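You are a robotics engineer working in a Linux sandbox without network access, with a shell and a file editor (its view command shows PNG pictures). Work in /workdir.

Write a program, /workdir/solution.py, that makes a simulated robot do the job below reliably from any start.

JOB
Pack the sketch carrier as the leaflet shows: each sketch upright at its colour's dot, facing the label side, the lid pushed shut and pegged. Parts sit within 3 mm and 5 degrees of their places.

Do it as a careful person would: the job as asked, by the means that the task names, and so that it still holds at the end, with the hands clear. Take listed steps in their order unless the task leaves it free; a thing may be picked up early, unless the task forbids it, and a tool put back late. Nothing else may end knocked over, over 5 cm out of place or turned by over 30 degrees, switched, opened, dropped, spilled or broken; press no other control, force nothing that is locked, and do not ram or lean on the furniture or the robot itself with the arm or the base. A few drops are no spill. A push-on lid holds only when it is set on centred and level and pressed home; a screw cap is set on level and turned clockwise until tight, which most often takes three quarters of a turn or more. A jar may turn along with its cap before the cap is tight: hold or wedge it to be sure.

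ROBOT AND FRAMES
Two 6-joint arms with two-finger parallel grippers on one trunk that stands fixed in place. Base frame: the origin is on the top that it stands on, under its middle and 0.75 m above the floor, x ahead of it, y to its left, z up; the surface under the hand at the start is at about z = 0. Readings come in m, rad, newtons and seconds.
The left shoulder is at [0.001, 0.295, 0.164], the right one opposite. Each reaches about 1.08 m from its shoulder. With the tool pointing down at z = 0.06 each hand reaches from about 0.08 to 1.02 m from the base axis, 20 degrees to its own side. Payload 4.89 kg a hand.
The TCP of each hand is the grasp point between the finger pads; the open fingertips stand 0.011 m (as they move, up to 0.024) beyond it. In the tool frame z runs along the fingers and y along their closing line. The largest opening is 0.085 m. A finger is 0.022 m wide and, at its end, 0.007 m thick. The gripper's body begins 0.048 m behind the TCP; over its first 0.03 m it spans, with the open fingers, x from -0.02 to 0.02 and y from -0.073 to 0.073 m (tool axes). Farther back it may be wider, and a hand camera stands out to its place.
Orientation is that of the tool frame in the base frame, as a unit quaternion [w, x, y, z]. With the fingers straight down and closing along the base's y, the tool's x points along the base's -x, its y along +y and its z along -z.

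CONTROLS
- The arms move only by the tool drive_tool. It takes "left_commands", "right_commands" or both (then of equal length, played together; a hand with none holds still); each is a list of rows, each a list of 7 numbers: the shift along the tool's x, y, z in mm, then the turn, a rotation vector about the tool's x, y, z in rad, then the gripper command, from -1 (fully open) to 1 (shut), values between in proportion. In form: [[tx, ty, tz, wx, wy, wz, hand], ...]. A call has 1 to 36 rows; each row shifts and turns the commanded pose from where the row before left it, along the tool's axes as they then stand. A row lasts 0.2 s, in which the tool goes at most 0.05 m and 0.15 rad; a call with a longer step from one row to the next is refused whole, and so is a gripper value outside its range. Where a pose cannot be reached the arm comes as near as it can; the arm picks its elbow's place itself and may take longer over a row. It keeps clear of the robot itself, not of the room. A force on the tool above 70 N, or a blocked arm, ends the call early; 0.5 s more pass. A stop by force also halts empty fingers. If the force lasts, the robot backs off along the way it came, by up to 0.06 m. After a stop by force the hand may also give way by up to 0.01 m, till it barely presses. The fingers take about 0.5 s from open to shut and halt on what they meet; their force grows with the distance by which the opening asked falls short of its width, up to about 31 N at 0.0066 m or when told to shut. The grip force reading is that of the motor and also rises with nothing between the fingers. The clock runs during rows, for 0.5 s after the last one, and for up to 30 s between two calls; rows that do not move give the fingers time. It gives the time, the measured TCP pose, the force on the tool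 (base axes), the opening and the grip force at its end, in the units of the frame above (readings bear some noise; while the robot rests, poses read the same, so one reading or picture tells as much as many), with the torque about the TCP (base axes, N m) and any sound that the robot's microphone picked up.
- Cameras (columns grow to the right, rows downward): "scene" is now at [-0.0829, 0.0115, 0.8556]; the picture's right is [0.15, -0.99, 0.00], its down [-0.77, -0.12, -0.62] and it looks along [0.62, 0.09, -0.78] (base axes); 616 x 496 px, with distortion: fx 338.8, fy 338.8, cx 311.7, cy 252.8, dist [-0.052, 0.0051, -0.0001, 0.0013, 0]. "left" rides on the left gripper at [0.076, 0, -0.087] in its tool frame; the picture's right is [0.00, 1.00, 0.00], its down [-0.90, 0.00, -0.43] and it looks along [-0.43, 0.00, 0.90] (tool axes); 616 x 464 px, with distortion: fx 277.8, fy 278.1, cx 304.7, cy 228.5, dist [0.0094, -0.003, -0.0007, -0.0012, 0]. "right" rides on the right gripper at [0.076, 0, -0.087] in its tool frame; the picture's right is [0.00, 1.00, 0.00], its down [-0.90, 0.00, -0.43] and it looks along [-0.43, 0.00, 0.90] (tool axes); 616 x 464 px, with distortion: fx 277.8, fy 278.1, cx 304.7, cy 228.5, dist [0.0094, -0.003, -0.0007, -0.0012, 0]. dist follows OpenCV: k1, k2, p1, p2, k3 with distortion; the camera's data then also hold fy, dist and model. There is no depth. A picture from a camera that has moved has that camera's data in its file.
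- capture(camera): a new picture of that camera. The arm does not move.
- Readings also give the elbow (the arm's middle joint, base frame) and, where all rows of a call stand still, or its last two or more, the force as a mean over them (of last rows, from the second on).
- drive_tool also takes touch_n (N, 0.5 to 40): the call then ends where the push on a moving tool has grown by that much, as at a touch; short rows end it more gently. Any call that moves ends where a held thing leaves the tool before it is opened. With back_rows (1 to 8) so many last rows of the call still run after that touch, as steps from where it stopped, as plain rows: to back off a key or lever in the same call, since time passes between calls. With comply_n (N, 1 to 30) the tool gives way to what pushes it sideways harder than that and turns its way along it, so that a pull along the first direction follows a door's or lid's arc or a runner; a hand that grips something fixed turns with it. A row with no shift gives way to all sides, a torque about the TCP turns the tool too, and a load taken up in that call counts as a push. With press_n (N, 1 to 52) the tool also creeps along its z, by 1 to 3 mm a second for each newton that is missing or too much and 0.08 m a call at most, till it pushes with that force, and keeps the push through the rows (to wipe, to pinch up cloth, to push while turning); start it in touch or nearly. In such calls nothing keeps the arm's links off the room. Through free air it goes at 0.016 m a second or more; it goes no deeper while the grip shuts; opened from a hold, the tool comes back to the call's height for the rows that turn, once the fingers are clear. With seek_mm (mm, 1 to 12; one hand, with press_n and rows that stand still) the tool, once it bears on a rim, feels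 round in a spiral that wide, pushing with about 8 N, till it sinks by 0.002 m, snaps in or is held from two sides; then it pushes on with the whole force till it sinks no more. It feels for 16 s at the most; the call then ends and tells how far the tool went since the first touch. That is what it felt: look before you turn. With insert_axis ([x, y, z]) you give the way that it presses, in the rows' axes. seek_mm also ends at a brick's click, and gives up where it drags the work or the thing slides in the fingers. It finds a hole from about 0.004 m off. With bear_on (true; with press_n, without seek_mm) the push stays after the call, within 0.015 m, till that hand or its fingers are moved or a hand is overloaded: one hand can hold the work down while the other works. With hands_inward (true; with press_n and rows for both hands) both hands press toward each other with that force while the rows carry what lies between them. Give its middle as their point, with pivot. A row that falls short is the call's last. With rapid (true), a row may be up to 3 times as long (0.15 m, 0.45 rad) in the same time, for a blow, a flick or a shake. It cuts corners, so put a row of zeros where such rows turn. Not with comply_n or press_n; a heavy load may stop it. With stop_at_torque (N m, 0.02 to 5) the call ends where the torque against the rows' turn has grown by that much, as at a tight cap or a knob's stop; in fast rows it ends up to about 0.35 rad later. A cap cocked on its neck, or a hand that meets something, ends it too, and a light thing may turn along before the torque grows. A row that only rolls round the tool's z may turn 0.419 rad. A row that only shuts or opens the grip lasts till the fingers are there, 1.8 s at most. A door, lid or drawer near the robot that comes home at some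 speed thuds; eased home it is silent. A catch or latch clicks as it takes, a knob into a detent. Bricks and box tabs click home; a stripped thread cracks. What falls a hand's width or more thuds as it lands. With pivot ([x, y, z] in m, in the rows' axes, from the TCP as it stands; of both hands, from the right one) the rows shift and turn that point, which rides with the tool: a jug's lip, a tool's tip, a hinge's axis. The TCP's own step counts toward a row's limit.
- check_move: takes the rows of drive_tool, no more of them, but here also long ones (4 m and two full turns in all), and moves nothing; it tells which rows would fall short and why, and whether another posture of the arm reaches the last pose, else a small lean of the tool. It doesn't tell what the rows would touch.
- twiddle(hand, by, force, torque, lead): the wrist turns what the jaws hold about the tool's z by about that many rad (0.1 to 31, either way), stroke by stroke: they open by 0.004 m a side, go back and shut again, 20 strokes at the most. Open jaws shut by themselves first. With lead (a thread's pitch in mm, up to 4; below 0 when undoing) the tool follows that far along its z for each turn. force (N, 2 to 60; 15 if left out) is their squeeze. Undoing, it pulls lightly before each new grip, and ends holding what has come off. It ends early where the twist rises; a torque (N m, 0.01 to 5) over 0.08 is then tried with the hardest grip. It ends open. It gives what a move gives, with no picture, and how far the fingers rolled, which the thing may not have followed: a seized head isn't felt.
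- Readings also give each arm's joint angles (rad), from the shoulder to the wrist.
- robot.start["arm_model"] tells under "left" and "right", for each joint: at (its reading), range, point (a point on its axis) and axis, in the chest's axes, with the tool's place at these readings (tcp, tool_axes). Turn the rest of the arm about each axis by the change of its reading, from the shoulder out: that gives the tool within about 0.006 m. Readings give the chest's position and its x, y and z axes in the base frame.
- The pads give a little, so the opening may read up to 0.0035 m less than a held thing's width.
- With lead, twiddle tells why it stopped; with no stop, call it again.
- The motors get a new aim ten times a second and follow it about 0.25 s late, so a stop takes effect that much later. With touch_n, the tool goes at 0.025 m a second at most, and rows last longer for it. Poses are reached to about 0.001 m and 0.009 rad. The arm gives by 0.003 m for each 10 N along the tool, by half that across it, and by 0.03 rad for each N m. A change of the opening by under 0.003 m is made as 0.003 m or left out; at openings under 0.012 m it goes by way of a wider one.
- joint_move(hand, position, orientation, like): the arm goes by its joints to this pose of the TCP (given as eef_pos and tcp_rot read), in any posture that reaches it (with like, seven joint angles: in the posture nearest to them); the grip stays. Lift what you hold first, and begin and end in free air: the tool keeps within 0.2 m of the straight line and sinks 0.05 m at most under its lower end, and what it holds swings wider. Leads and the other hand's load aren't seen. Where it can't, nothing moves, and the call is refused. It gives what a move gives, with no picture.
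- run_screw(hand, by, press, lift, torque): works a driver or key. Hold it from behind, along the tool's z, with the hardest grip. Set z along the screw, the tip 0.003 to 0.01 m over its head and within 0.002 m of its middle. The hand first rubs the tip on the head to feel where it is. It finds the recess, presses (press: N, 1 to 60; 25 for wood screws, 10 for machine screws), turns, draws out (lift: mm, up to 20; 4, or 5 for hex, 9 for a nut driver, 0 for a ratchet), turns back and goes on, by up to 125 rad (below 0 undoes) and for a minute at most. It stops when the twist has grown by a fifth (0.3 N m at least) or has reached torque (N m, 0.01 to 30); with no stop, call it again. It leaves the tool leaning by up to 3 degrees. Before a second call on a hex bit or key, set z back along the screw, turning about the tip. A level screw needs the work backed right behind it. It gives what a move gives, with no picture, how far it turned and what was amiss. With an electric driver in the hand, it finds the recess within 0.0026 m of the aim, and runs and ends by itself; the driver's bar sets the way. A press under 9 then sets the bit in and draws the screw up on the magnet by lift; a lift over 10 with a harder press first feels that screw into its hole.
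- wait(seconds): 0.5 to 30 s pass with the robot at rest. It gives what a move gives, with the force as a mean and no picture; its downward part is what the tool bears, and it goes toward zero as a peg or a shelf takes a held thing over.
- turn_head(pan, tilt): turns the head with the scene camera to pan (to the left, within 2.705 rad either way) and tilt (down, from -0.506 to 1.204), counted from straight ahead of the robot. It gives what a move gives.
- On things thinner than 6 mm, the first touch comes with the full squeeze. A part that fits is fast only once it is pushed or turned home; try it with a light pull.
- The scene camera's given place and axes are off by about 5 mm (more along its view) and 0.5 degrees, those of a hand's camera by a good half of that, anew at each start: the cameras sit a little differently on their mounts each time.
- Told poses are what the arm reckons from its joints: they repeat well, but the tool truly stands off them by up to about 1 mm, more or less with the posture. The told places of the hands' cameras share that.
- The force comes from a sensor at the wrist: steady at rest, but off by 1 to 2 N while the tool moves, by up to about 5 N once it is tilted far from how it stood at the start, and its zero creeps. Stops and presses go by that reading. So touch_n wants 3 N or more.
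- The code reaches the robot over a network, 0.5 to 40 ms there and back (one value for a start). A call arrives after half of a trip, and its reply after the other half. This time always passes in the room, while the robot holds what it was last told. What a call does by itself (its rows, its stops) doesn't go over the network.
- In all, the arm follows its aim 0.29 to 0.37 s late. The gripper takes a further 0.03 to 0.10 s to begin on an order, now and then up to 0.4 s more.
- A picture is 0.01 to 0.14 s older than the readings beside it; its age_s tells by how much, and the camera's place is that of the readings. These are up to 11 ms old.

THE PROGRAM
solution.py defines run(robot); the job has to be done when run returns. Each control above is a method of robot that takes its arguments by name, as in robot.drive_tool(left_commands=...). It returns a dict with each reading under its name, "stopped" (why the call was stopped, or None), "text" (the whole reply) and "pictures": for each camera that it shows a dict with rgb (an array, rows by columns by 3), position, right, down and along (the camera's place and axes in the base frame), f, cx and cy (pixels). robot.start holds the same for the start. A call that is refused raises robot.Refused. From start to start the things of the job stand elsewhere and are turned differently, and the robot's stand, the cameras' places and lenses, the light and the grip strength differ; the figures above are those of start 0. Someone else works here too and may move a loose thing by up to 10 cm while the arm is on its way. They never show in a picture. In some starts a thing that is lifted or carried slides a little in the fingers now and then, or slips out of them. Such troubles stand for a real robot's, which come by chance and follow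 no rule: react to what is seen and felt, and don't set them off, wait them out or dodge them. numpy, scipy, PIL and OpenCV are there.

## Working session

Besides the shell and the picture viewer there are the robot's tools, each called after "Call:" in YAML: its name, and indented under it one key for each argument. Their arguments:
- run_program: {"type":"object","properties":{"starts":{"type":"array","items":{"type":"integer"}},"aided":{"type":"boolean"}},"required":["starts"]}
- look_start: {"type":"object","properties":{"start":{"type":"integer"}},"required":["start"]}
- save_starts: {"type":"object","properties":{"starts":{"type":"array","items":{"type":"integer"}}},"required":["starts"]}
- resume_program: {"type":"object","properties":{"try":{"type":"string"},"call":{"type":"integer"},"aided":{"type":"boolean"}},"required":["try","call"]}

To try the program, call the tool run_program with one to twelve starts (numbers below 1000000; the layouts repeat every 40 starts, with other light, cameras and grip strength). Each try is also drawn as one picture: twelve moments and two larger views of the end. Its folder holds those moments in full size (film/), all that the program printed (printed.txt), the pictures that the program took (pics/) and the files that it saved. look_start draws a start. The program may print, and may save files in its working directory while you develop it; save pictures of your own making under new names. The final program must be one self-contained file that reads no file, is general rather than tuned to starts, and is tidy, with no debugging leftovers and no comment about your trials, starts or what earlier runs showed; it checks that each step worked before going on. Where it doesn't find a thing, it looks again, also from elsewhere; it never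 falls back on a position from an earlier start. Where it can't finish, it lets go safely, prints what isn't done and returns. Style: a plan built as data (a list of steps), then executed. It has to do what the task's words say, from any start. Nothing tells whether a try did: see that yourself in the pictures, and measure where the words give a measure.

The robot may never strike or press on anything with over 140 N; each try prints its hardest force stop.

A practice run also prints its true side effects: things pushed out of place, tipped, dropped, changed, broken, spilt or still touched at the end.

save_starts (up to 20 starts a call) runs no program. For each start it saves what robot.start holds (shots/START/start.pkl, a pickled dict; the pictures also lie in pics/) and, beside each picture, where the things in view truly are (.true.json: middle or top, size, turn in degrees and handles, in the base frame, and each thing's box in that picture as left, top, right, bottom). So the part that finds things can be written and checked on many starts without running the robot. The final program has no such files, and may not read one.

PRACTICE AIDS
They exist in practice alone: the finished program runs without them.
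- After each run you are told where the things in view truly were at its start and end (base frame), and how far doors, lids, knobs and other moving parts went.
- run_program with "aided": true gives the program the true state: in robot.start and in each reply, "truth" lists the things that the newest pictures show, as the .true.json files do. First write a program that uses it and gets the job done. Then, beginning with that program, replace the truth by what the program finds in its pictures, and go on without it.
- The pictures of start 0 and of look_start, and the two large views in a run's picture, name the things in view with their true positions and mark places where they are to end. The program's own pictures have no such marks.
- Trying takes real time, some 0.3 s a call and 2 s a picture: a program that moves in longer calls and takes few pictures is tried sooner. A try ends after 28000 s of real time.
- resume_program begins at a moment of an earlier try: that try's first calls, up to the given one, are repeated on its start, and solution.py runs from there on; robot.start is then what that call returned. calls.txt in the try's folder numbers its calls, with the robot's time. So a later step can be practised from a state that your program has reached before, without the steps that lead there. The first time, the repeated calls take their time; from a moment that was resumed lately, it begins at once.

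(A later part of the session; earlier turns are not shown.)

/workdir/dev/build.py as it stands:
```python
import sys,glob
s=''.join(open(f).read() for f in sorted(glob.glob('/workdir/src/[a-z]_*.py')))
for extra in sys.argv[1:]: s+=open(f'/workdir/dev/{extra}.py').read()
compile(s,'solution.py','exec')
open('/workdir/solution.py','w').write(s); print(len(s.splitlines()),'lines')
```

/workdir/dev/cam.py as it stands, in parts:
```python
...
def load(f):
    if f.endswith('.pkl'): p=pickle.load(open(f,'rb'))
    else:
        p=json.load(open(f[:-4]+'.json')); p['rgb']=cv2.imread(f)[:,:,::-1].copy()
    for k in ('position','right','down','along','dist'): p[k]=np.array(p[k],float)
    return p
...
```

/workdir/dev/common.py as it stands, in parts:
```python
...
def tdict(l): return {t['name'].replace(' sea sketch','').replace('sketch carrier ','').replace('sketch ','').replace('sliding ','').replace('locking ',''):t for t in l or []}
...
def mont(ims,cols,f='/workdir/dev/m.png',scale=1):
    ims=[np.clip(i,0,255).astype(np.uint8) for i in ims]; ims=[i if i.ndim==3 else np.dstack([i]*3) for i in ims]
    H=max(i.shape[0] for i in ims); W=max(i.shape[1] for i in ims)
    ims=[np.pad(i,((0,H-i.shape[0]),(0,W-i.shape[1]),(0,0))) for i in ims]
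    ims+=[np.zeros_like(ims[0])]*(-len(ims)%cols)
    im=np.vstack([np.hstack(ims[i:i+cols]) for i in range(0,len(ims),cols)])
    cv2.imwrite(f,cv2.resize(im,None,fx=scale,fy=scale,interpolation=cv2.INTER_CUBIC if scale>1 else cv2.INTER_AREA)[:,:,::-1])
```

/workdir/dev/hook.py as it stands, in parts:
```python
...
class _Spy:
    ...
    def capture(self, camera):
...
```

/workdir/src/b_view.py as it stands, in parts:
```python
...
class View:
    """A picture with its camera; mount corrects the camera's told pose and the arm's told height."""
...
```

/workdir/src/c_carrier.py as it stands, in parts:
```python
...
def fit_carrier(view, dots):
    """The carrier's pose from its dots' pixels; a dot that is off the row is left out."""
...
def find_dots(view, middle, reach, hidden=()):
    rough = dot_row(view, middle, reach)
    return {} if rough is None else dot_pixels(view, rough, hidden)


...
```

```bash
cd /workdir/dev; cat >> common.py <<'E'
def rp(run,n):
    p=pickle.load(open(f'/workdir/runs/{run}/p{n:03d}.pkl','rb'))
    v=View(p,p['mount']) if 'mount' in p else View(p); v.p=p
    return v,tdict(p['truth'])
def logpics(run,pat):
    import re
    return [int(l.split()[1]) for l in open(f'/workdir/runs/{run}/log.txt') if l.startswith('   PIC') and re.search(pat,l.split('TRUTH')[0])]
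E
cat > show.py <<'E'
from common import *
# show.py cols scale run:n,n,n run:n ...
ims=[]
for a in sys.argv[3:]:
    r,ns=a.split(':')
    for n in ns.split(','):
        im=np.clip(rp(r,int(n))[0].rgb,0,255).astype(np.uint8).copy(); cv2.putText(im,f'{r} {n}',(5,18),0,0.6,(255,0,0),2); ims.append(im)
mont(ims,int(sys.argv[1]),scale=float(sys.argv[2]))
E
grep "PIC.*sketch_seen" ../runs/012_start3/log.txt | cut -c1-30 | tr '\n' ' '; python3 show.py 3 1 012_start0:19 012_start5:27,22,25 012_start3:25,44
```

```text
   PIC 15 right locate_sketch/    PIC 22 left locate_sketch/s    PIC 32 left locate_sketch/s    PIC 33 left locate_sketch/s    PIC 37 right locate_sketch/    PIC 41 left locate_sketch/s    PIC 44 left locate_sketch/s    PIC 47 left locate_sketch/s    PIC 50 left locate_sketch/s 
```

View /workdir/dev/m.png

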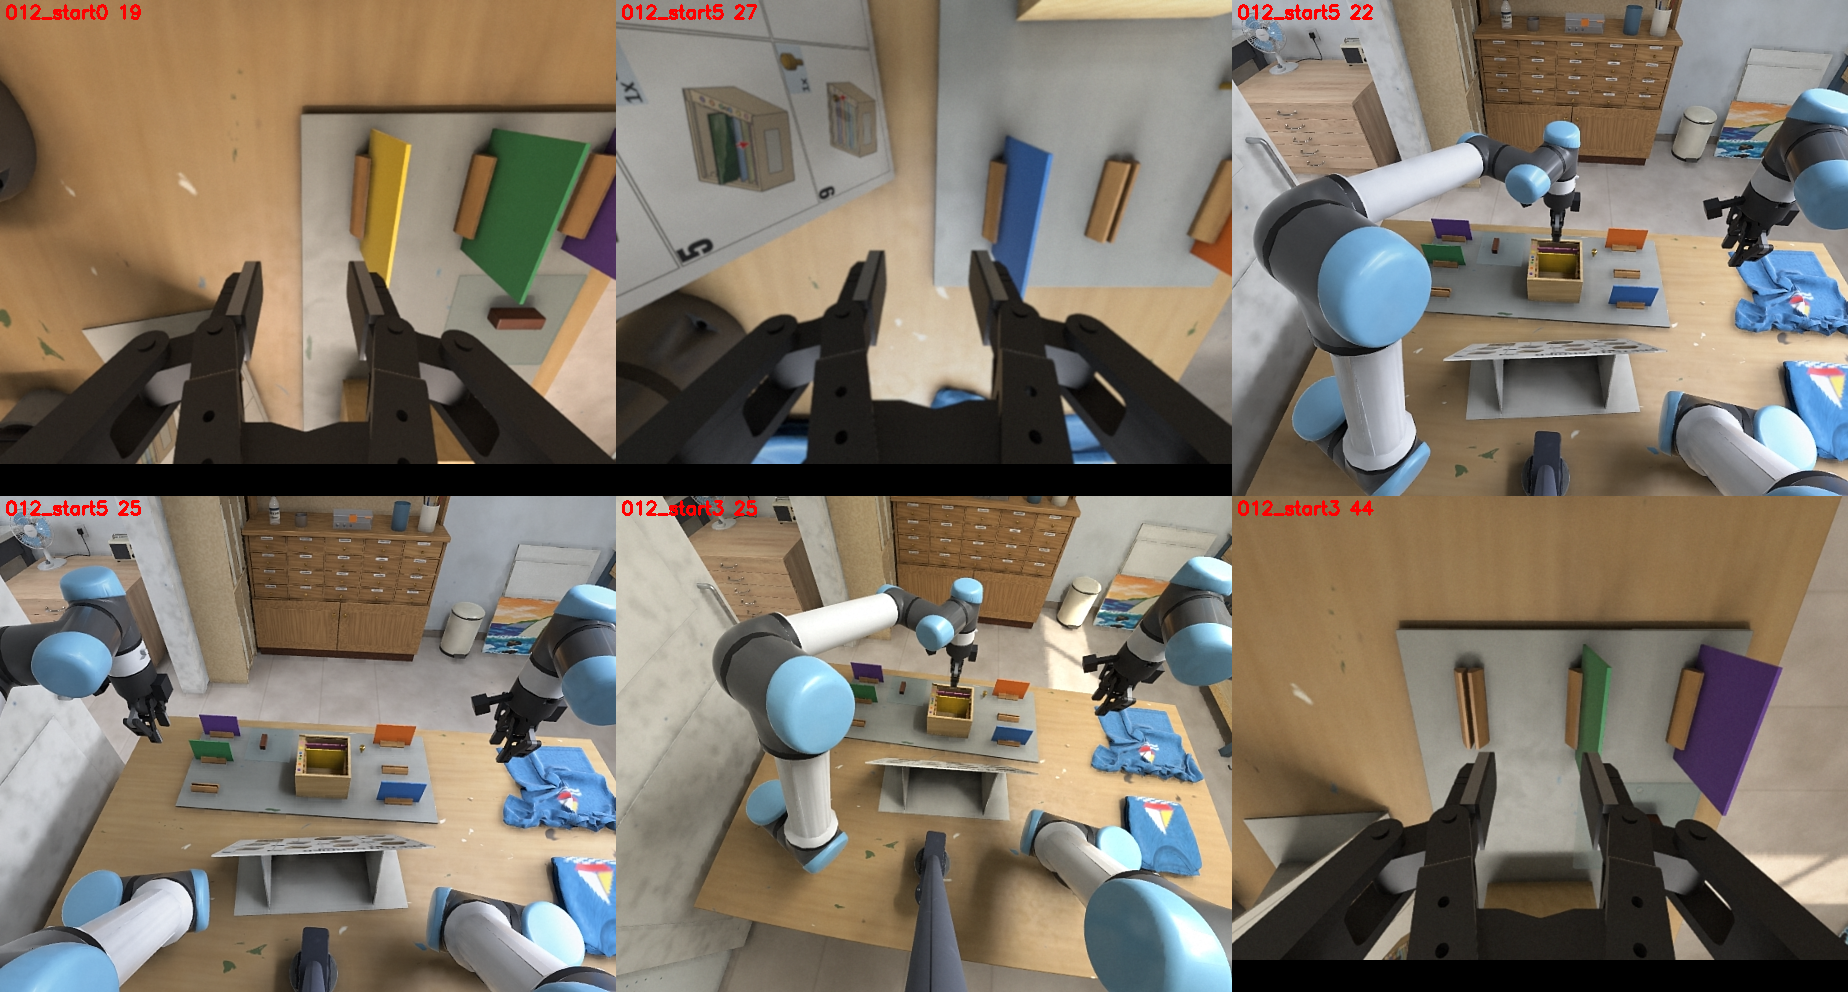

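```bash
cd /workdir; grep -n " 109\.\| 110\.\| 70\.\| 72\." runs/012_start0/calls.txt | cut -c1-200; cat > dev/exp_rel.py <<'E'


def run(robot):
    G=lambda w: 1-2*w/0.085
    def go(rows,**k):
        r=robot.drive_tool(left_commands=rows,**k); return r
    def where():
        v=View(robot.capture(camera='left')['pictures']['left'])
        c=fit_carrier(v,find_dots(v,[0.52,0.07,0],0.09)); return np.r_[c.origin[:2]*1000,c.yaw]
    Z=lambda mm,g,n=1:[[0,0,mm,0,0,0,g]]*n
    np.set_printoptions(precision=2,suppress=True)
    variants={
     'still7':lambda:Z(0,G(.007),3),
     'one7':lambda:Z(0,G(.007),1),
     'still6':lambda:Z(0,G(.006),3),
     'rise7':lambda:Z(-0.3,G(.007),3),
     'rise6.5':lambda:Z(-0.3,G(.0065),3),
     'still8':lambda:Z(0,G(.008),3),
     'rise6':lambda:Z(-0.3,G(.006),3),
     'still5':lambda:Z(0,G(.005),3),
    }
    last=None; z0=robot.start['left_eef_pos'][2]; t=robot.start['clock']
    for rep in range(2):
      for n,f in variants.items():
        rows=f(); g=rows[-1][6]
        r=go(rows); dt=r['clock']-t-0.2*len(rows); gap=r['left_finger_gap']; F=r['left_ft_force']; gf=r['left_grasp_force']
        r=go(Z(-10,g,7)+Z(0,g,2)); gap2=r['left_finger_gap']; st=r['stopped']
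        w=where(); print(n,round(dt,2),gap,gap2,gf,F,None if last is None else w-last,st)
        r=go(Z(0,G(.03),2)); r=go(Z(0,G(.008),2))
        dx=0 if last is None else (w-last)[0]
        r=go([[0,float(dx),0,0,0,0,G(.008)]]+Z((r['left_eef_pos'][2]-0.112)*1000/7,G(.008),7)); r=go(Z(0,1,3)); t=r['clock']; last=w
E
python3 dev/build.py exp_rel
```

```text
44:44 70.7 s drive_tool
45:45 72.7 s drive_tool
66:66 109.5 s drive_tool
67:67 110.8 s drive_tool
1340 lines
```

Call:
resume_program:
  try: "012_start0"
  call: 66
  aided: true

```text
start 0: the program ran to its end; ended at 281 s after 112 calls; force stops 0; side effects: carrier morning is still touched; picture: runs/013_start0/film.png
truly, at the start (base frame, m): pink sea sketch middle [0.561, -0.22, 0.056], turned 90.0 degrees; yellow sea sketch middle [0.451, 0.355, 0.056], turned 90.0 degrees; blue sea sketch middle [0.451, -0.22, 0.056], turned 90.0 degrees; green sea sketch middle [0.561, 0.355, 0.056], turned 90.0 degrees; orange sea sketch middle [0.671, -0.22, 0.056], turned 90.0 degrees; purple sea sketch middle [0.671, 0.355, 0.056], turned 90.0 degrees; sliding lid middle [0.638, 0.186, 0.023], turned 90.0 degrees; locking peg middle [0.62, -0.08, 0.027], turned 16.0 degrees; sketch carrier middle [0.515, 0.006, 0.065], turned 90.0 degrees; sketch carrier work board middle [0.55, 0.05, 0.015], turned 90.0 degrees; sketch carrier leaflet middle [0.232, -0.02, 0.133], turned 101.0 degrees
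truly, at the end (base frame, m): pink sea sketch middle [0.563, -0.006, 0.062], turned 90.0 degrees; yellow sea sketch middle [0.544, -0.006, 0.062], turned 90.0 degrees; blue sea sketch middle [0.452, -0.22, 0.056], turned 90.0 degrees; green sea sketch middle [0.562, 0.355, 0.056], turned 90.0 degrees; orange sea sketch middle [0.672, -0.22, 0.056], turned 90.0 degrees; purple sea sketch middle [0.672, 0.355, 0.056], turned 90.0 degrees; sliding lid middle [0.639, 0.186, 0.023], turned 90.0 degrees; locking peg middle [0.621, -0.08, 0.027], turned 16.0 degrees; sketch carrier middle [0.514, 0.0, 0.065], turned 90.0 degrees; sketch carrier work board middle [0.551, 0.05, 0.015], turned 90.0 degrees; sketch carrier leaflet middle [0.232, -0.02, 0.133], turned 101.0 degrees
still7 0.7 0.0068 0.0065 0.6 [1.2, 1.4, 0.9] None None
one7 1.4 0.0065 0.0065 0.2 [1.0, 0.4, 0.1] [ 0.4  -0.36  0.33] None
still6 0.8 0.0065 0.0065 0.0 [0.6, 0.5, -0.4] [ 0.25 -0.47  0.05] None
rise7 1.4 0.0073 0.0073 0.1 [0.4, 1.1, 0.8] [ 0.1  -0.19  0.05] None
rise6.5 1.4 0.006 0.006 0.3 [-0.2, 0.9, 0.5] [ 0.14 -0.9   0.11] None
still8 0.7 0.0081 0.0081 0.0 [0.1, -0.5, 0.5] [-0.38 -0.2  -0.05] None
rise6 1.4 0.0057 0.0057 0.4 [0.9, 1.1, 0.6] [ 0.04 -0.42 -0.03] None
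still5 0.7 0.0047 0.0047 0.0 [0.1, 1.3, -0.3] [-2.49  0.05 -0.69] None
still7 1.4 0.0075 0.0075 0.1 [-0.3, 0.5, 0.7] [0.23 0.   0.16] None
one7 1.4 0.0065 0.0065 0.1 [-0.1, 0.0, 0.4] [ 0.35 -0.37  0.13] None
still6 1.4 0.006 0.006 0.1 [1.3, 0.8, 0.9] [-0.25 -0.41 -0.16] None
rise7 1.4 0.0075 0.0075 0.0 [-0.7, 0.5, 0.2] [ 0.09 -0.38  0.24] None
rise6.5 0.7 0.0065 0.0065 0.0 [1.3, 0.2, -0.5] [ 0.58 -0.4   0.07] None
still8 0.7 0.0081 0.0081 0.0 [0.3, 1.0, 0.7] [-2.01  0.05 -0.64] None
rise6 1.4 0.006 0.0057 0.1 [0.6, 0.6, 1.6] [-0.09 -0.32  0.35] None
still5 0.7 0.0047 0.0047 0.0 [0.5, 0.8, 0.6] [-2.16  0.05 -0.38] None
```

```bash
cd /workdir; ls; wc -l src/*; cat src/a_head.py src/b_view.py src/c_carrier.py
```

```text
dev
pics
runs
shots
solution.py
src
start0
  104 src/a_head.py
  164 src/b_view.py
  106 src/c_carrier.py
  175 src/d_sketch.py
   68 src/e_lid.py
   68 src/f_peg.py
   72 src/g_arm.py
  128 src/h_hand.py
   81 src/i_job.py
  109 src/j_sketches.py
  193 src/k_lidpeg.py
   41 src/l_plan.py
 1309 total
"""Packs six sketches into their carrier, slides the lid shut and pegs it."""
import contextlib
import itertools
from collections import namedtuple

import cv2
import numpy as np
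from scipy.optimize import least_squares
from scipy.spatial.transform import Rotation

# Sizes of the parts, in metres. Places on the carrier are in its own frame:
# the origin is under its middle, x points to the label, y to the rail with the dots.
BOARD_Z = 0.011
RIM_Z = 0.120
RAIL_Z = 0.1105
CARRIER_HALF = 0.076
DOT_Y = 0.0665
DOT_RADIUS = 0.0043
SLOT_Y = -0.0065
SEAT_Z = 0.017
HOLE_Y = 0.0655
SKETCH_LENGTH, SKETCH_HEIGHT, SKETCH_THICKNESS = 0.125, 0.090, 0.003
STAND_TOP_Z = 0.031

# A paint is a list of (lowest hue, highest hue, least saturation), hues in degrees.
# slot: place along the carrier; tint: log ratio of the dot's colour to that of the wood.
Colour = namedtuple("Colour", "slot tint paint")
COLOURS = {
    "pink": Colour(0.050, (0.12, -0.22, 0.41), [(315, 361, 0.22)]),
    "yellow": Colour(0.030, (0.14, 0.21, -0.52), [(39, 72, 0.64), (49, 72, 0.42)]),
    "blue": Colour(0.010, (-1.12, -0.29, 0.58), [(195, 235, 0.26)]),
    "green": Colour(-0.010, (-0.96, -0.12, -0.16), [(88, 165, 0.24)]),
    "orange": Colour(-0.030, (0.12, -0.33, -0.82), [(13, 26, 0.67), (14, 22.5, 0.5)]),
    "purple": Colour(-0.050, (-0.54, -0.71, 0.35), [(245, 312, 0.24)]),
}

UP = np.array([0.0, 0.0, 1.0])
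FINGERS_DOWN = np.diag([-1.0, 1.0, -1.0])


# ---------------------------------------------------------------- geometry

def about(axis, degrees):
    return Rotation.from_euler(axis, degrees, degrees=True).as_matrix()


def turned(vector):
    return Rotation.from_rotvec(vector).as_matrix()


def turn_of(matrix):
    return Rotation.from_matrix(matrix).as_rotvec()


def unit(vector):
    return vector / np.linalg.norm(vector, axis=-1, keepdims=True)


def wrapped(degrees):
    return (degrees + 180.0) % 360.0 - 180.0


def heading(vector):
    return np.degrees(np.arctan2(vector[1], vector[0]))


class Pose:
    """A frame: its origin and its axes (columns) in the parent frame."""

    def __init__(self, origin, axes=np.eye(3)):
        self.origin = np.array(origin, float)
        self.axes = np.array(axes, float)

    def __mul__(self, other):
        return Pose(self.point(other.origin), self.axes @ other.axes)

    def point(self, points):
        return np.asarray(points, float) @ self.axes.T + self.origin

    def inverse(self):
        return Pose(-self.origin @ self.axes, self.axes.T)

    def shifted(self, vector):
        return Pose(self.origin + vector, self.axes)

    def raised(self, height):
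        return self.shifted(UP * height)

    def at_height(self, z):
        return self.raised(z - self.origin[2])

    def nudged(self, change):
        """Shifted and turned along and about its own axes."""
        return self * Pose(change[:3], turned(change[3:]))

    @property
    def yaw(self):
        return heading(self.axes[:, 0])


def flat_pose(x, y, yaw, z=0.0):
    return Pose([x, y, z], about("z", yaw))


# ---------------------------------------------------------------- pictures

class View:
    """A picture with its camera; mount corrects the camera's told pose and the arm's told height."""

    def __init__(self, picture, mount=np.zeros(7)):
        self.rgb = np.asarray(picture["rgb"], np.float32)
        axes = np.array([picture["right"], picture["down"], picture["along"]], float).T
        self.told = Pose(picture["position"], Rotation.from_matrix(axes).as_matrix())
        self.remount(mount)
        self.focal = np.array([picture["f"], picture.get("fy", picture["f"])])
        self.centre = np.array([picture["cx"], picture["cy"]])
        self.dist = np.array(picture.get("dist", np.zeros(5)), float)

    def remount(self, mount):
        self.pose = self.told.nudged(mount[:6]).raised(mount[6])

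    def project(self, points):
        local = self.pose.inverse().point(points)
        depth = np.maximum(local[..., 2], 1e-3)
        x, y = np.clip(local[..., 0] / depth, -3, 3), np.clip(local[..., 1] / depth, -3, 3)
        k1, k2, p1, p2, k3 = self.dist
        r = x * x + y * y
        gain = 1 + r * (k1 + r * (k2 + r * k3))
        bent = np.stack([x * gain + 2 * p1 * x * y + p2 * (r + 2 * x * x),
                         y * gain + 2 * p2 * x * y + p1 * (r + 2 * y * y)], -1)
        return bent * self.focal + self.centre

    def rays(self, pixels):
        bent = (np.asarray(pixels, float).reshape(-1, 1, 2) - self.centre) / self.focal
        straight = cv2.undistortPoints(bent, np.eye(3), self.dist).reshape(-1, 2)
        return unit(np.c_[straight, np.ones(len(straight))]) @ self.pose.axes.T

    def onto(self, pixels, z):
        """Where the pixels' rays meet the level plane at height z."""
        rays = self.rays(pixels)
        reach = (z - self.pose.origin[2]) / np.minimum(rays[:, 2], -1e-3)
        return self.pose.origin + rays * reach[:, None]

    def inside(self, pixels, margin=2):
        size = np.array(self.rgb.shape[1::-1])
        return np.all((pixels >= margin) & (pixels <= size - 1 - margin), -1)

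    def sample(self, pixels, image=None):
        """Values at a two-dimensional array of pixel places."""
        return cv2.remap(self.rgb if image is None else image, pixels.astype(np.float32), None, cv2.INTER_LINEAR)

    def patch(self, frame, half_x, half_y, step, image=None):
        """The picture laid onto a frame's x-y plane, and the point that each cell shows."""
        xs, ys = np.arange(-half_x, half_x + step / 2, step), np.arange(-half_y, half_y + step / 2, step)
        grid = np.meshgrid(xs, ys)
        points = frame.point(np.stack([*grid, np.zeros_like(grid[0])], -1))
        return self.sample(self.project(points), image), points

    def painted(self, paint):
        """Which pixels have one of a paint's colours."""
        hue, saturation, value = cv2.split(cv2.cvtColor(cv2.GaussianBlur(self.rgb, (0, 0), 0.7), cv2.COLOR_RGB2HSV))
        return np.any([(hue >= low) & (hue <= high) & (saturation >= least) for low, high, least in paint], 0) & (value > 35)


def logged(rgb):
    return np.log(np.asarray(rgb, np.float32) + 8)


def ring(inner, outer):
    span = np.arange(-int(outer), int(outer) + 1)
    distance = np.hypot(*np.meshgrid(span, span))
    kernel = ((distance >= inner) & (distance <= outer)).astype(np.float32)
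    return kernel / kernel.sum()


def peaks(score, least, count, spacing=5):
    """Rows and columns of the highest local maxima."""
    top = (score >= cv2.dilate(score, np.ones((spacing, spacing)))) & (score > least)
    places = np.argwhere(top)
    return places[np.argsort(-score[top])[:count]]


def blobs(mask, least, bridge=3):
    """The convex outline and the pixel count of each patch of a mask, the largest first."""
    joined = cv2.morphologyEx(mask.astype(np.uint8), cv2.MORPH_CLOSE, np.ones((bridge, bridge)))
    joined = cv2.morphologyEx(joined, cv2.MORPH_OPEN, np.ones((2, 2)), anchor=(0, 0))
    contours, _ = cv2.findContours(joined, cv2.RETR_EXTERNAL, cv2.CHAIN_APPROX_SIMPLE)
    found = [(cv2.convexHull(contour)[:, 0].astype(np.float32), cv2.contourArea(contour)) for contour in contours]
    return sorted((blob for blob in found if blob[1] >= least), key=lambda blob: -blob[1])


def largest_quad(outline):
    corners = cv2.approxPolyDP(outline, 0.006 * cv2.arcLength(outline, True), True)[:, 0]
    quads = [np.array(quad) for quad in itertools.combinations(corners, 4)]
    return max(quads, key=cv2.contourArea) if quads else None


def rectangle_poses(view, quad, half_x, half_y):
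    """The poses in which a rectangle would look like the quad."""
    model = np.array([[-half_x, -half_y, 0], [half_x, -half_y, 0], [half_x, half_y, 0], [-half_x, half_y, 0]])
    rays = view.rays(quad) @ view.pose.axes
    poses = []
    for first in (0, 1):
        seen = np.roll(rays[:, :2] / rays[:, 2:], first, 0)
        _, turns, shifts, _ = cv2.solvePnPGeneric(model, seen, np.eye(3), None, flags=cv2.SOLVEPNP_IPPE)
        for turn, shift in zip(turns, shifts):
            if np.isfinite(turn).all() and np.isfinite(shift).all():
                pose = view.pose * Pose(shift.ravel(), turned(turn.ravel()))
                poses.append((np.abs(view.project(pose.point(model)) - np.roll(quad, first, 0)).max(), pose))
    return sorted(poses, key=lambda entry: entry[0])


def box_edges(half, eye, spacing, centre=(0, 0, 0)):
    """Points on those edges of a box that show from eye, and the edges' directions; all in its frame."""
    half, eye = np.array(half), eye - centre
    points, directions = [], []
    for along in range(3):
        across = [axis for axis in range(3) if axis != along]
        count = int(2 * half[along] / spacing)
        for signs in itertools.product((-1, 1), repeat=2):
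            if count >= 2 and np.any(eye[across] * signs > half[across]):
                edge = np.zeros((count, 3))
                edge[:, across] = half[across] * signs
                edge[:, along] = ((np.arange(count) + 0.5) * 2 / count - 1) * half[along]
                points.append(edge + centre)
                directions.append(np.tile(np.eye(3)[along], (count, 1)))
    return np.concatenate(points), np.concatenate(directions)


def edge_strengths(view, pose, edges, offsets):
    """How sharply the picture changes across each edge point, at offsets (pixels) to either side."""
    points, directions = edges
    at = view.project(pose.point(points))
    along = unit(view.project(pose.point(points + 0.001 * directions)) - at + 1e-9)
    across = along[:, ::-1] * [1, -1]
    places = at[:, None] + across[:, None] * offsets[:, None]
    change = sum(view.sample(places + (slide * along + 0.7 * across)[:, None])
                 - view.sample(places + (slide * along - 0.7 * across)[:, None]) for slide in (-1.2, 0, 1.2))
    return at, across, np.linalg.norm(change, axis=2) / 3 * view.inside(at, 4)[:, None]


def fit_edges(view, pose, edges_from, freedom, reaches=(4, 2.5, 1.5), faint=12.0):
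    """Moves a pose till its model's edges lie on the picture's; also tells what share of them shows.

    freedom is how far the pose may be off along and about its own axes.
    """
    freedom = np.array(freedom, float)
    for reach in reaches:
        edges = edges_from(pose.inverse().point(view.pose.origin))
        offsets = np.arange(-reach - 0.5, reach + 0.6, 0.5)
        at, across, strength = edge_strengths(view, pose, edges, offsets)
        left, middle, right = strength[:, :-2], strength[:, 1:-1], strength[:, 2:]
        ridge = np.minimum(middle / faint, 1 + middle / faint / 20) * (middle >= left) * (middle >= right)
        best = (np.arange(len(at)), np.argmax(ridge * np.exp(-0.5 * (offsets[1:-1] / reach) ** 2), 1))
        bend = np.minimum(left[best] - 2 * middle[best] + right[best], -1e-6)
        found = offsets[1:-1][best[1]] + np.clip(0.25 * (left[best] - right[best]) / bend, -0.5, 0.5)
        weight = np.minimum(ridge[best], 1) ** 2

        def misses(change):
            moved = view.project(pose.nudged(change * freedom).point(edges[0])) - at
            return np.r_[weight * (np.sum(moved * across, 1) - found), 0.3 * change]

        pose = pose.nudged(least_squares(misses, np.zeros(6), loss="cauchy", f_scale=0.2 * reach, max_nfev=12).x * freedom)
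    strength = edge_strengths(view, pose, edges, np.array([-1.5, 0, 1.5]))[2]
    sharp = strength[:, 1] - np.minimum(strength[:, 0], strength[:, 2])
    return pose, np.mean(np.clip(2 * sharp / faint, 0, 1) * (strength[:, 1] >= 0.8 * strength.max(1)))


# ---------------------------------------------------------------- finding the carrier

def dot_place(name):
    return np.array([COLOURS[name].slot, DOT_Y, RAIL_Z])


def dot_row(view, middle, reach):
    """The carrier's rough pose, from the best row of coloured dots within reach of middle."""
    step = 0.001
    image, points = view.patch(Pose([middle[0], middle[1], RAIL_Z]), reach, reach, step)
    image = logged(image)
    contrast = cv2.filter2D(image, -1, ring(0, 2.5)) - cv2.filter2D(image, -1, ring(5.5, 7.5))
    scores, spots = {}, {}
    for name, colour in COLOURS.items():
        tint = np.array(colour.tint, np.float32)
        amount = contrast @ tint / (tint @ tint)
        rest = np.linalg.norm(contrast - amount[..., None] * tint, axis=2) / np.linalg.norm(tint)
        match = np.minimum(amount, 1) - rest
        spots[name] = [points[tuple(place)] for place in peaks(match, 0.15, 12)]
        scores[name] = np.clip(cv2.dilate(match, np.ones((3, 3))) / 0.5, 0, 1)
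    best, best_score = None, 2.6
    for first, second in itertools.combinations(COLOURS, 2):
        apart = COLOURS[first].slot - COLOURS[second].slot
        for a, b in itertools.product(spots[first], spots[second]):
            if abs(np.linalg.norm(a - b) - apart) > 0.0015 + 0.03 * apart:
                continue
            axes = about("z", heading(a - b))
            pose = Pose((a + b - axes @ (dot_place(first) + dot_place(second))) / 2, axes)
            cells = np.round((pose.point([dot_place(name) for name in COLOURS]) - points[0, 0]) / step).astype(int)
            if cells[:, :2].min() < 0 or cells[:, :2].max() >= len(image):
                continue
            score = sum(scores[name][cell[1], cell[0]] for name, cell in zip(COLOURS, cells)) + apart
            if score > best_score:
                best, best_score = pose, score
    return best


def disc_centre(view, frame, radius, tint):
    """The middle of a disc of the given tint near the frame's origin, or None if it is not whole."""
    step = 0.00025
    image, points = view.patch(frame, radius + 0.005, radius + 0.005, step)
    centre = frame.origin
    for _ in range(4):
        distance = np.linalg.norm(points - centre, axis=2)
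        around = np.median(image[(distance > radius + 0.0012) & (distance < radius + 0.0028)], 0)
        within = np.median(image[distance < radius * 0.6], 0)
        change, seen = within - around, logged(within) - logged(around)
        if np.linalg.norm(change) < 12 or unit(seen) @ unit(np.array(tint)) < 0.7:
            return None
        share = (image - around) @ change / (change @ change)
        stray = np.linalg.norm(image - around - share[..., None] * change, axis=2) / np.linalg.norm(change)
        weight = np.clip((share - 0.3) / 0.4, 0, 1) * (distance < radius + 0.0012) * (stray < 0.6)
        if weight.sum() < 10:
            return None
        centre = np.tensordot(weight, points, 2) / weight.sum()
        if np.linalg.norm(centre - frame.origin) > 0.003:
            return None
    size = np.sqrt(weight.sum() / np.pi) * step
    return centre if abs(size / radius - 1) < 0.12 else None


def dot_pixels(view, rough, hidden=()):
    """The pixel at the middle of each dot that shows whole."""
    found = {}
    for name, colour in COLOURS.items():
        centre = disc_centre(view, rough * Pose(dot_place(name)), DOT_RADIUS, colour.tint)
        if centre is not None and name not in hidden:
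            found[name] = view.project(centre)
    return found


def fit_carrier(view, dots):
    """The carrier's pose from its dots' pixels; a dot that is off the row is left out."""
    dots = dict(dots)
    while len(dots) >= 3:
        slots = np.array([COLOURS[name].slot for name in dots])
        points = view.onto(list(dots.values()), RAIL_Z)
        along, middle = np.polyfit(slots, points, 1)
        misses = np.linalg.norm(points - middle - slots[:, None] * along, axis=1)
        if misses.max() < 0.0003 + 0.001 * np.linalg.norm(middle - view.pose.origin):
            axes = about("z", heading(along))
            return Pose(points.mean(0) - axes @ [slots.mean(), DOT_Y, RAIL_Z], axes)
        del dots[list(dots)[misses.argmax()]]
    return None


def find_dots(view, middle, reach, hidden=()):
    rough = dot_row(view, middle, reach)
    return {} if rough is None else dot_pixels(view, rough, hidden)


def fit_mount(sightings, carrier):
    """How a hand's camera truly sits, from pictures of the dots taken in several poses; and the worst miss."""
    spread = np.array([0.003] * 3 + [0.005] * 3 + [0.0015])

    def misses(values):
        pose = flat_pose(*values[7:])
        out = [0.15 * values[:7] / spread]
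        for view, dots in sightings:
            view.remount(values[:7])
            out.append((view.project(pose.point([dot_place(name) for name in dots])) - list(dots.values())).ravel())
        return np.concatenate(out)

    start = np.r_[np.zeros(7), carrier.origin[:2], carrier.yaw]
    fit = least_squares(misses, start, x_scale=np.r_[spread, 0.003, 0.003, 0.3], loss="soft_l1", f_scale=0.3)
    return fit.x[:7], flat_pose(*fit.x[7:]), np.percentile(np.abs(fit.fun[7:]), 90)
```

```bash
cd /workdir; cat src/d_sketch.py src/e_lid.py src/f_peg.py
```

```text
# ---------------------------------------------------------------- finding the sketches
# A sketch's frame has its origin in its middle, x out of the painted face and z to the picture's top.

SKETCH_HALF = np.array([SKETCH_THICKNESS, SKETCH_LENGTH, SKETCH_HEIGHT]) / 2
PLAIN = 0.045


def sketch_edges(eye):
    return box_edges(SKETCH_HALF, eye, 0.005)


def edges_above_stand(eye):
    points, directions = sketch_edges(eye)
    shown = (np.abs(points[:, 1]) > 0.042) | (points[:, 2] > 0)
    return points[shown], directions[shown]


def sketch_quads(view, name, bridge):
    for outline, area in blobs(view.painted(COLOURS[name].paint), 120, bridge)[:8]:
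        quad = largest_quad(outline)
        if quad is not None and cv2.contourArea(quad) > 0.75 * area and area > 0.5 * cv2.contourArea(outline):
            yield quad


def facing_camera(view, origin, normal, top):
    normal = normal * np.sign(normal @ (view.pose.origin - origin))
    return Pose(origin, np.c_[normal, np.cross(top, normal), top])


def loose_guesses(view, quad):
    """The poses, in any attitude near the table, in which a sketch would fill the quad."""
    size = cv2.arcLength(quad, True) / 4
    for miss, face in rectangle_poses(view, quad, SKETCH_HALF[1], SKETCH_HALF[2])[:3]:
        distance = np.linalg.norm(face.origin - view.pose.origin)
        if miss < 1.5 + 0.1 * size and abs(face.origin[2] - 0.06) < 0.07 + 0.12 * distance:
            yield facing_camera(view, face.origin, face.axes[:, 2], face.axes[:, 1] * np.sign(face.axes[2, 1] + 1e-9))


def standing_guesses(view, quad):
    """The poses of a sketch that stands on the board with a side of the quad as its top edge."""
    corners = view.onto(quad, BOARD_Z + SKETCH_HEIGHT)
    for a, b in zip(corners, np.roll(corners, 1, 0)):
        if abs(np.linalg.norm(a - b) - SKETCH_LENGTH) < 0.025:
            pose = facing_camera(view, (a + b) / 2 - UP * SKETCH_HALF[2], unit(np.cross(a - b, UP)), UP)
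            if pose.axes[:, 0] @ (corners.mean(0) - a) > 0:
                yield pose


def spot_sketch(view, name):
    """Rough poses of the patches in a picture from afar that could be this sketch."""
    spots = []
    for quad in sketch_quads(view, name, 5):
        guess = next(loose_guesses(view, quad), None)
        if guess is not None:
            standing = next(standing_guesses(view, quad), None) if guess.axes[2, 2] > 0.5 else None
            spots.append(standing or Pose(view.onto(quad.mean(0), 0.025)[0], guess.axes))
    return spots


def find_sketch(view, name, near):
    """The pose of a sketch that shows from close by, x toward the camera; or None."""
    starts = []
    for quad in itertools.chain(sketch_quads(view, name, 5), sketch_quads(view, name, 17)):
        starts += [(pose, edges_above_stand, [0.005, 0.005, 0, 0, 0.03, 0.05], 0.08)
                   for pose in standing_guesses(view, quad)]
        starts += [(pose, sketch_edges, [0.005] * 3 + [0.1] * 3, 0.0) for pose in loose_guesses(view, quad)]
    mask = view.painted(COLOURS[name].paint).astype(np.float32)
    best, best_score = None, 0.62
    for guess, edges, freedom, credit in starts:
        if np.linalg.norm(guess.origin - near) > 0.16:
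            continue
        for depth in (0, -SKETCH_THICKNESS):
            pose, share = fit_edges(view, guess.nudged([depth, 0, 0, 0, 0, 0]), edges, freedom, (7, 4, 2.5, 1.5))
            if share + credit > best_score and view.sample(face_pixels(view, pose), mask).mean() > 0.3:
                best, best_score = pose, share + credit
    return best


def face_pixels(view, sketch):
    """Where the face that the camera sees lies in the picture, as a grid with the frame's top first."""
    side = np.sign(sketch.inverse().point(view.pose.origin)[0])
    across, down = np.meshgrid(np.arange(-0.056, 0.057, 0.002), np.arange(-0.04, 0.041, 0.002))
    return view.project(sketch.point(np.stack([np.full_like(down, side * SKETCH_HALF[0]), side * across, -down], -1)))


def face_detail(view, sketch):
    """How busy the face is that the camera sees; a sketch's back stays under PLAIN."""
    image = logged(view.sample(face_pixels(view, sketch))[:26])
    detail = cv2.GaussianBlur(image, (0, 0), 1) - cv2.GaussianBlur(image, (0, 0), 4)
    return np.percentile(np.abs(detail).max(2), 80)


def edge_shows(view, sketch):
    """Whether a thin strip shows where a sketch in this pose would have its top edge."""
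    image = view.patch(sketch * Pose([0, 0.015, SKETCH_HALF[2]]), 0.006, 0.035, 0.0005)[0]
    contrast = np.minimum(*(np.linalg.norm(image[:, 8:17] - image[:, 8 + aside:17 + aside], axis=2) for aside in (-8, 8)))
    return np.mean(contrast.max(1) > 18) > 0.8


def step_place(rows, change):
    """The row, finer than the samples, at which a change peaks."""
    i = int(np.clip(np.argmax(change), 1, len(change) - 2))
    bend = min(change[i - 1] - 2 * change[i] + change[i + 1], -1e-6)
    return rows[i] + (rows[1] - rows[0]) * np.clip(0.5 * (change[i - 1] - change[i + 1]) / bend, -1, 1)


def held_corners(view, sketch):
    """The picture rows of a held sketch's near bottom, near top and far top corner; None where unclear.

    The hand's camera looks along the sketch, which shows as a strip down the picture.
    """
    side = np.sign(sketch.inverse().point(view.pose.origin)[1])
    path = SKETCH_HALF * [[0, side, -1], [0, side, 1], [0, 0.45 * side, 1], [0, -0.65 * side, 1], [0, -side, 1]]
    bottom, top, inner, beyond, far = view.project(sketch.point(path))
    rows = np.arange(8, len(view.rgb) - 8, 0.5)
    marks = np.array([bottom, top, far])
    columns = np.interp(rows, marks[:, 1], marks[:, 0])

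    def strip(offset):
        places = np.stack([columns[:, None] + offset + [-0.6, 0, 0.6], np.tile(rows[:, None], 3)], -1)
        return view.sample(places).mean(1)

    def contrast(offset, half_width):
        middle = strip(offset)
        return np.minimum(*(np.linalg.norm(middle - strip(offset + sign * half_width), axis=1) for sign in (-1, 1)))

    def first_step(colours, start, direction, least):
        change = np.linalg.norm(np.roll(colours, 2, 0) - np.roll(colours, -2, 0), axis=1)
        order = np.flatnonzero((rows - start) * direction >= 0)[::direction]
        hits = order[change[order] > least]
        if len(hits) == 0 or not 8 < hits[0] < len(rows) - 8:
            return None
        span = np.arange(hits[0] - direction, hits[0] + 7 * direction, direction)
        return step_place(rows[span], change[span])

    def best_offset(low, high, half_width):
        band = (rows >= low) & (rows <= high)
        return max(np.arange(-3, 3.1, 0.5), key=lambda offset: contrast(offset, half_width)[band].mean() - 0.3 * abs(offset))

    near = strip(best_offset(top[1] + 10, inner[1], 6.5))
    near_top = first_step(near, inner[1], -1, 18)
    near_bottom = None
    if near_top is not None:
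        near = strip(best_offset(near_top - 14, near_top - 5, 5))
        near_bottom = first_step(near, near_top - 4, -1, 16)
    offset = best_offset(beyond[1] + 5, beyond[1] + 15, 5)
    shows = contrast(offset, 5)
    start = np.searchsorted(rows, beyond[1] + 5)
    level = np.median(shows[start:start + 20])
    ends = start + 20 + np.flatnonzero(shows[start + 20:] < 0.35 * level)
    far_top = None
    if level > 10 and len(ends):
        span = np.arange(ends[0] - 6, min(ends[0] + 4, len(rows) - 2))
        far_top = step_place(rows[span], np.linalg.norm(strip(offset)[span - 2] - strip(offset)[span + 2], axis=1))
    return near_bottom, near_top, far_top


def held_sketch(view, expected):
    """The pose of a sketch between the fingers, which may have slid or turned in its own plane."""
    side = np.sign(expected.inverse().point(view.pose.origin)[1])
    corners = SKETCH_HALF * [[0, side, -1], [0, side, 1], [0, -side, 1]]
    rows = np.array([np.nan if row is None else row for row in held_corners(view, expected)])
    seen = np.isfinite(rows)
    at_grip = Pose([0, 0, SKETCH_HALF[2] - 0.008])

    def moved(values):
        return expected * at_grip.nudged([0, values[0], values[1], values[2], 0, 0]) * at_grip.inverse()

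    def misses(values):
        return np.r_[view.project(moved(values).point(corners))[seen, 1] - rows[seen], 0.3 * values / [0.002, 0.005, 0.015]]

    fit = least_squares(misses, np.zeros(3), x_scale=[0.001, 0.001, 0.01])
    return moved(fit.x), seen




# ---------------------------------------------------------------- finding the lid
# The lid's frame has its origin on top of the handle, x along the handle and y toward the peg hole.

HANDLE_HALF = np.array([0.026, 0.009, 0.0105])
HANDLE_HEIGHT = 0.024
LID_HALF_WIDTH, LID_FRONT, LID_BACK = 0.072, -0.0925, 0.0525
LID_SHUT = Pose([0, 0.0225, RAIL_Z + HANDLE_HEIGHT])


def handle_edges(eye):
    return box_edges(HANDLE_HALF, eye, 0.003, -UP * HANDLE_HALF[2])


def handle_colour(view):
    red, green, blue = cv2.split(logged(cv2.GaussianBlur(view.rgb, (0, 0), 0.7)))
    warmth = red - green - 0.45 * (green - blue)
    return (warmth > np.median(warmth[:300]) + 0.11) & (green > blue - 0.05) & (red - green < 0.68)


def fit_handle(view, mask, guess, freedom):
    """The handle's pose near a guess, and how well the picture bears it out (0 to 1)."""
    pose, share = fit_edges(view, guess, handle_edges, freedom, (6, 4, 2.5, 1.5))
    top = view.project(pose.point(np.stack(np.meshgrid(np.linspace(-0.022, 0.022, 12), [-0.005, 0, 0.005], 0), -1)[:, :, 0]))
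    return pose, share * view.sample(top, mask.astype(np.float32)).mean()


def plate_evidence(view, lid):
    """How much greener the picture is inside the clear plate's outline than outside it."""
    tint = logged(view.rgb) @ np.float32([-1, 0.6, 0.4])
    along = np.linspace(-0.06, 0.06, 25)
    sides = [(np.c_[along, np.full(25, y)], [0, np.sign(y)]) for y in (LID_FRONT, LID_BACK)]
    sides += [(np.c_[np.full(8, x), np.linspace(-0.086, -0.058, 8)], [np.sign(x), 0]) for x in (-LID_HALF_WIDTH, LID_HALF_WIDTH)]
    steps = []
    for points, outward in sides:
        places = points[:, None] + np.outer([-0.008, -0.006, -0.004, 0.004, 0.006, 0.008], outward)
        pixels = view.project(lid.point(np.dstack([places, np.full(places.shape[:2], -2 * HANDLE_HALF[2])])))
        values = view.sample(pixels, tint)
        steps += list((values[:, :3].mean(1) - values[:, 3:].mean(1)) * view.inside(pixels).all(1))
    return np.mean(np.clip(np.array(steps) / 0.04, -1, 1))


def find_lid(view, floor=BOARD_Z):
    """The pose of the lid, if it shows lying at about the height floor."""
    mask = handle_colour(view)
    best, best_score = None, 0.0
    for outline, _ in blobs(mask, 50)[:25]:
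        middle, size, angle = cv2.minAreaRect(view.onto(outline, floor + 0.018)[:, :2].astype(np.float32))
        if not (0.042 < max(size) < 0.080 and 0.013 < min(size) < 0.042):
            continue
        guess = flat_pose(*middle, angle + 90 * (size[1] > size[0]), floor + HANDLE_HEIGHT)
        pose, share = fit_handle(view, mask, guess, [0.005, 0.005, 0, 0, 0, 0.1])
        ways = sorted(((plate_evidence(view, lid), lid) for lid in (pose, pose * flat_pose(0, 0, 180))), key=lambda way: way[0])
        evidence, lid = ways[1]
        if share > 0.3 and evidence > 0.25 and evidence > ways[0][0] + 0.2 and share + evidence > best_score:
            best, best_score = lid, share + evidence
    return best


def find_lid_in_groove(view, carrier):
    """The pose of the lid, if it shows anywhere along its groove."""
    mask = handle_colour(view)
    cover, points = view.patch(carrier * LID_SHUT.shifted([0, 0.06, 0]), 0.022, 0.075, 0.001, mask.astype(np.float32))
    bands = np.convolve(cover.mean(1), np.r_[[-0.5] * 4, [1] * 16, [-0.5] * 4] / 16, "same")
    guess = Pose(points[bands.argmax()].mean(0), carrier.axes)
    lid, share = fit_handle(view, mask, guess, [0.002, 0.005, 0, 0, 0, 0.01])
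    return lid if share > 0.3 else None


# ---------------------------------------------------------------- finding the peg
# The peg's frame has its origin in the middle of the head, and z away from the pin.

PEG_RADIUS, PEG_STANDING_HEIGHT = 0.008, 0.024
PEG_HOME = Pose([0, HOLE_Y, 0.121])
PEG_SURFACE = np.array([[radius * np.cos(angle), radius * np.sin(angle), z]
                        for radius, z in [(0.0061, 0.008), (0.008, 0.0053), (0.008, -0.006), (0.0022, -0.023)]
                        for angle in np.linspace(0, 2 * np.pi, 32, endpoint=False)])
COMPASS = np.array([[np.cos(angle), np.sin(angle)] for angle in np.linspace(0, 2 * np.pi, 24, endpoint=False)]).T


def above_ground(values):
    """How far each cell of a patch lies above the level of those round it."""
    ground = cv2.medianBlur(np.clip(values * 100 + 50, 0, 255).astype(np.uint8), 81)
    return values - (ground / 100 - 0.5)


def brass_outlines(view, middle, reach):
    """The outlines, in pixels, of the peg-sized patches of brass within reach of a point."""
    step = 0.0005
    image, points = view.patch(Pose(middle), reach + 0.02, reach + 0.02, step)
    red, green, blue = cv2.split(logged(cv2.GaussianBlur(image, (0, 0), 1)))
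    brassy = above_ground(2 * green - blue - red) * (red > green - 0.05)
    near_brass = cv2.dilate((brassy > 0.3).astype(np.uint8), ring(0, 15).astype(bool).astype(np.uint8), iterations=2) > 0
    glare = (above_ground(green - 4) > 0.12) & (green > np.log(222))
    for outline, _ in blobs(((brassy > 0.17) | glare) & near_brass, 300, 7):
        size = np.array(cv2.minAreaRect(outline)[1]) * step
        if 0.012 < size.min() < 0.024 and size.max() < 0.045:
            yield view.project(points[tuple(outline.astype(int).T[::-1])])


def fit_peg(view, outline, guess, freedom):
    """The pose near a guess in which the peg fills the outline, and by how far it misses it."""
    scale = 1000 * np.linalg.norm(guess.origin - view.pose.origin) / view.focal[0]

    def misses(values):
        model = view.project(guess.nudged(values[:6] * freedom).point(PEG_SURFACE))
        return np.r_[((model @ COMPASS).max(0) - (outline @ COMPASS).max(0)) * scale + values[6], 0.1 * values[:6], 2 * values[6]]

    fit = least_squares(misses, np.zeros(7), loss="soft_l1", f_scale=0.5, max_nfev=25)
    return np.sqrt(np.mean(fit.fun ** 2)) / 1000, guess.nudged(fit.x[:6] * freedom)


def find_peg(view, near, reach, floor, barred=lambda point: False):
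    """The pose of the peg, standing or lying at about the height floor; or None."""
    fits = []
    for outline in brass_outlines(view, [near[0], near[1], floor + 0.02], reach):
        points = view.onto(outline, floor + 0.015)
        middle = Pose((points.min(0) + points.max(0)) / 2)
        if barred(view.onto(outline.mean(0), RAIL_Z)[0]):
            continue
        fits.append(fit_peg(view, outline, middle.at_height(floor + PEG_STANDING_HEIGHT), np.array([0.01, 0.01, 0, 0, 0, 0])))
        along = np.linalg.svd(points - middle.origin, full_matrices=False)[2][0]
        for axis in (along, -along):
            lying = Pose(middle.origin, np.c_[UP, np.cross(axis, UP), axis]).at_height(floor + PEG_RADIUS)
            miss, pose = fit_peg(view, outline, lying, np.array([0, 0.01, 0.01, 0.3, 0, 0]))
            fits.append((miss + 0.0004, pose))
    miss, pose = min(fits, key=lambda fit: fit[0], default=(np.inf, None))
    return pose if miss < 0.0006 + 0.002 * (view.pose.origin[2] - floor) else None


def crossing(first_eye, first_point, second_eye, second_point):
    """The point where two lines of sight come nearest each other."""
    first, second = unit(first_point - first_eye), unit(second_point - second_eye)
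    reaches = np.linalg.lstsq(np.c_[first, -second], second_eye - first_eye, rcond=None)[0]
    return (first_eye + reaches[0] * first + second_eye + reaches[1] * second) / 2
```

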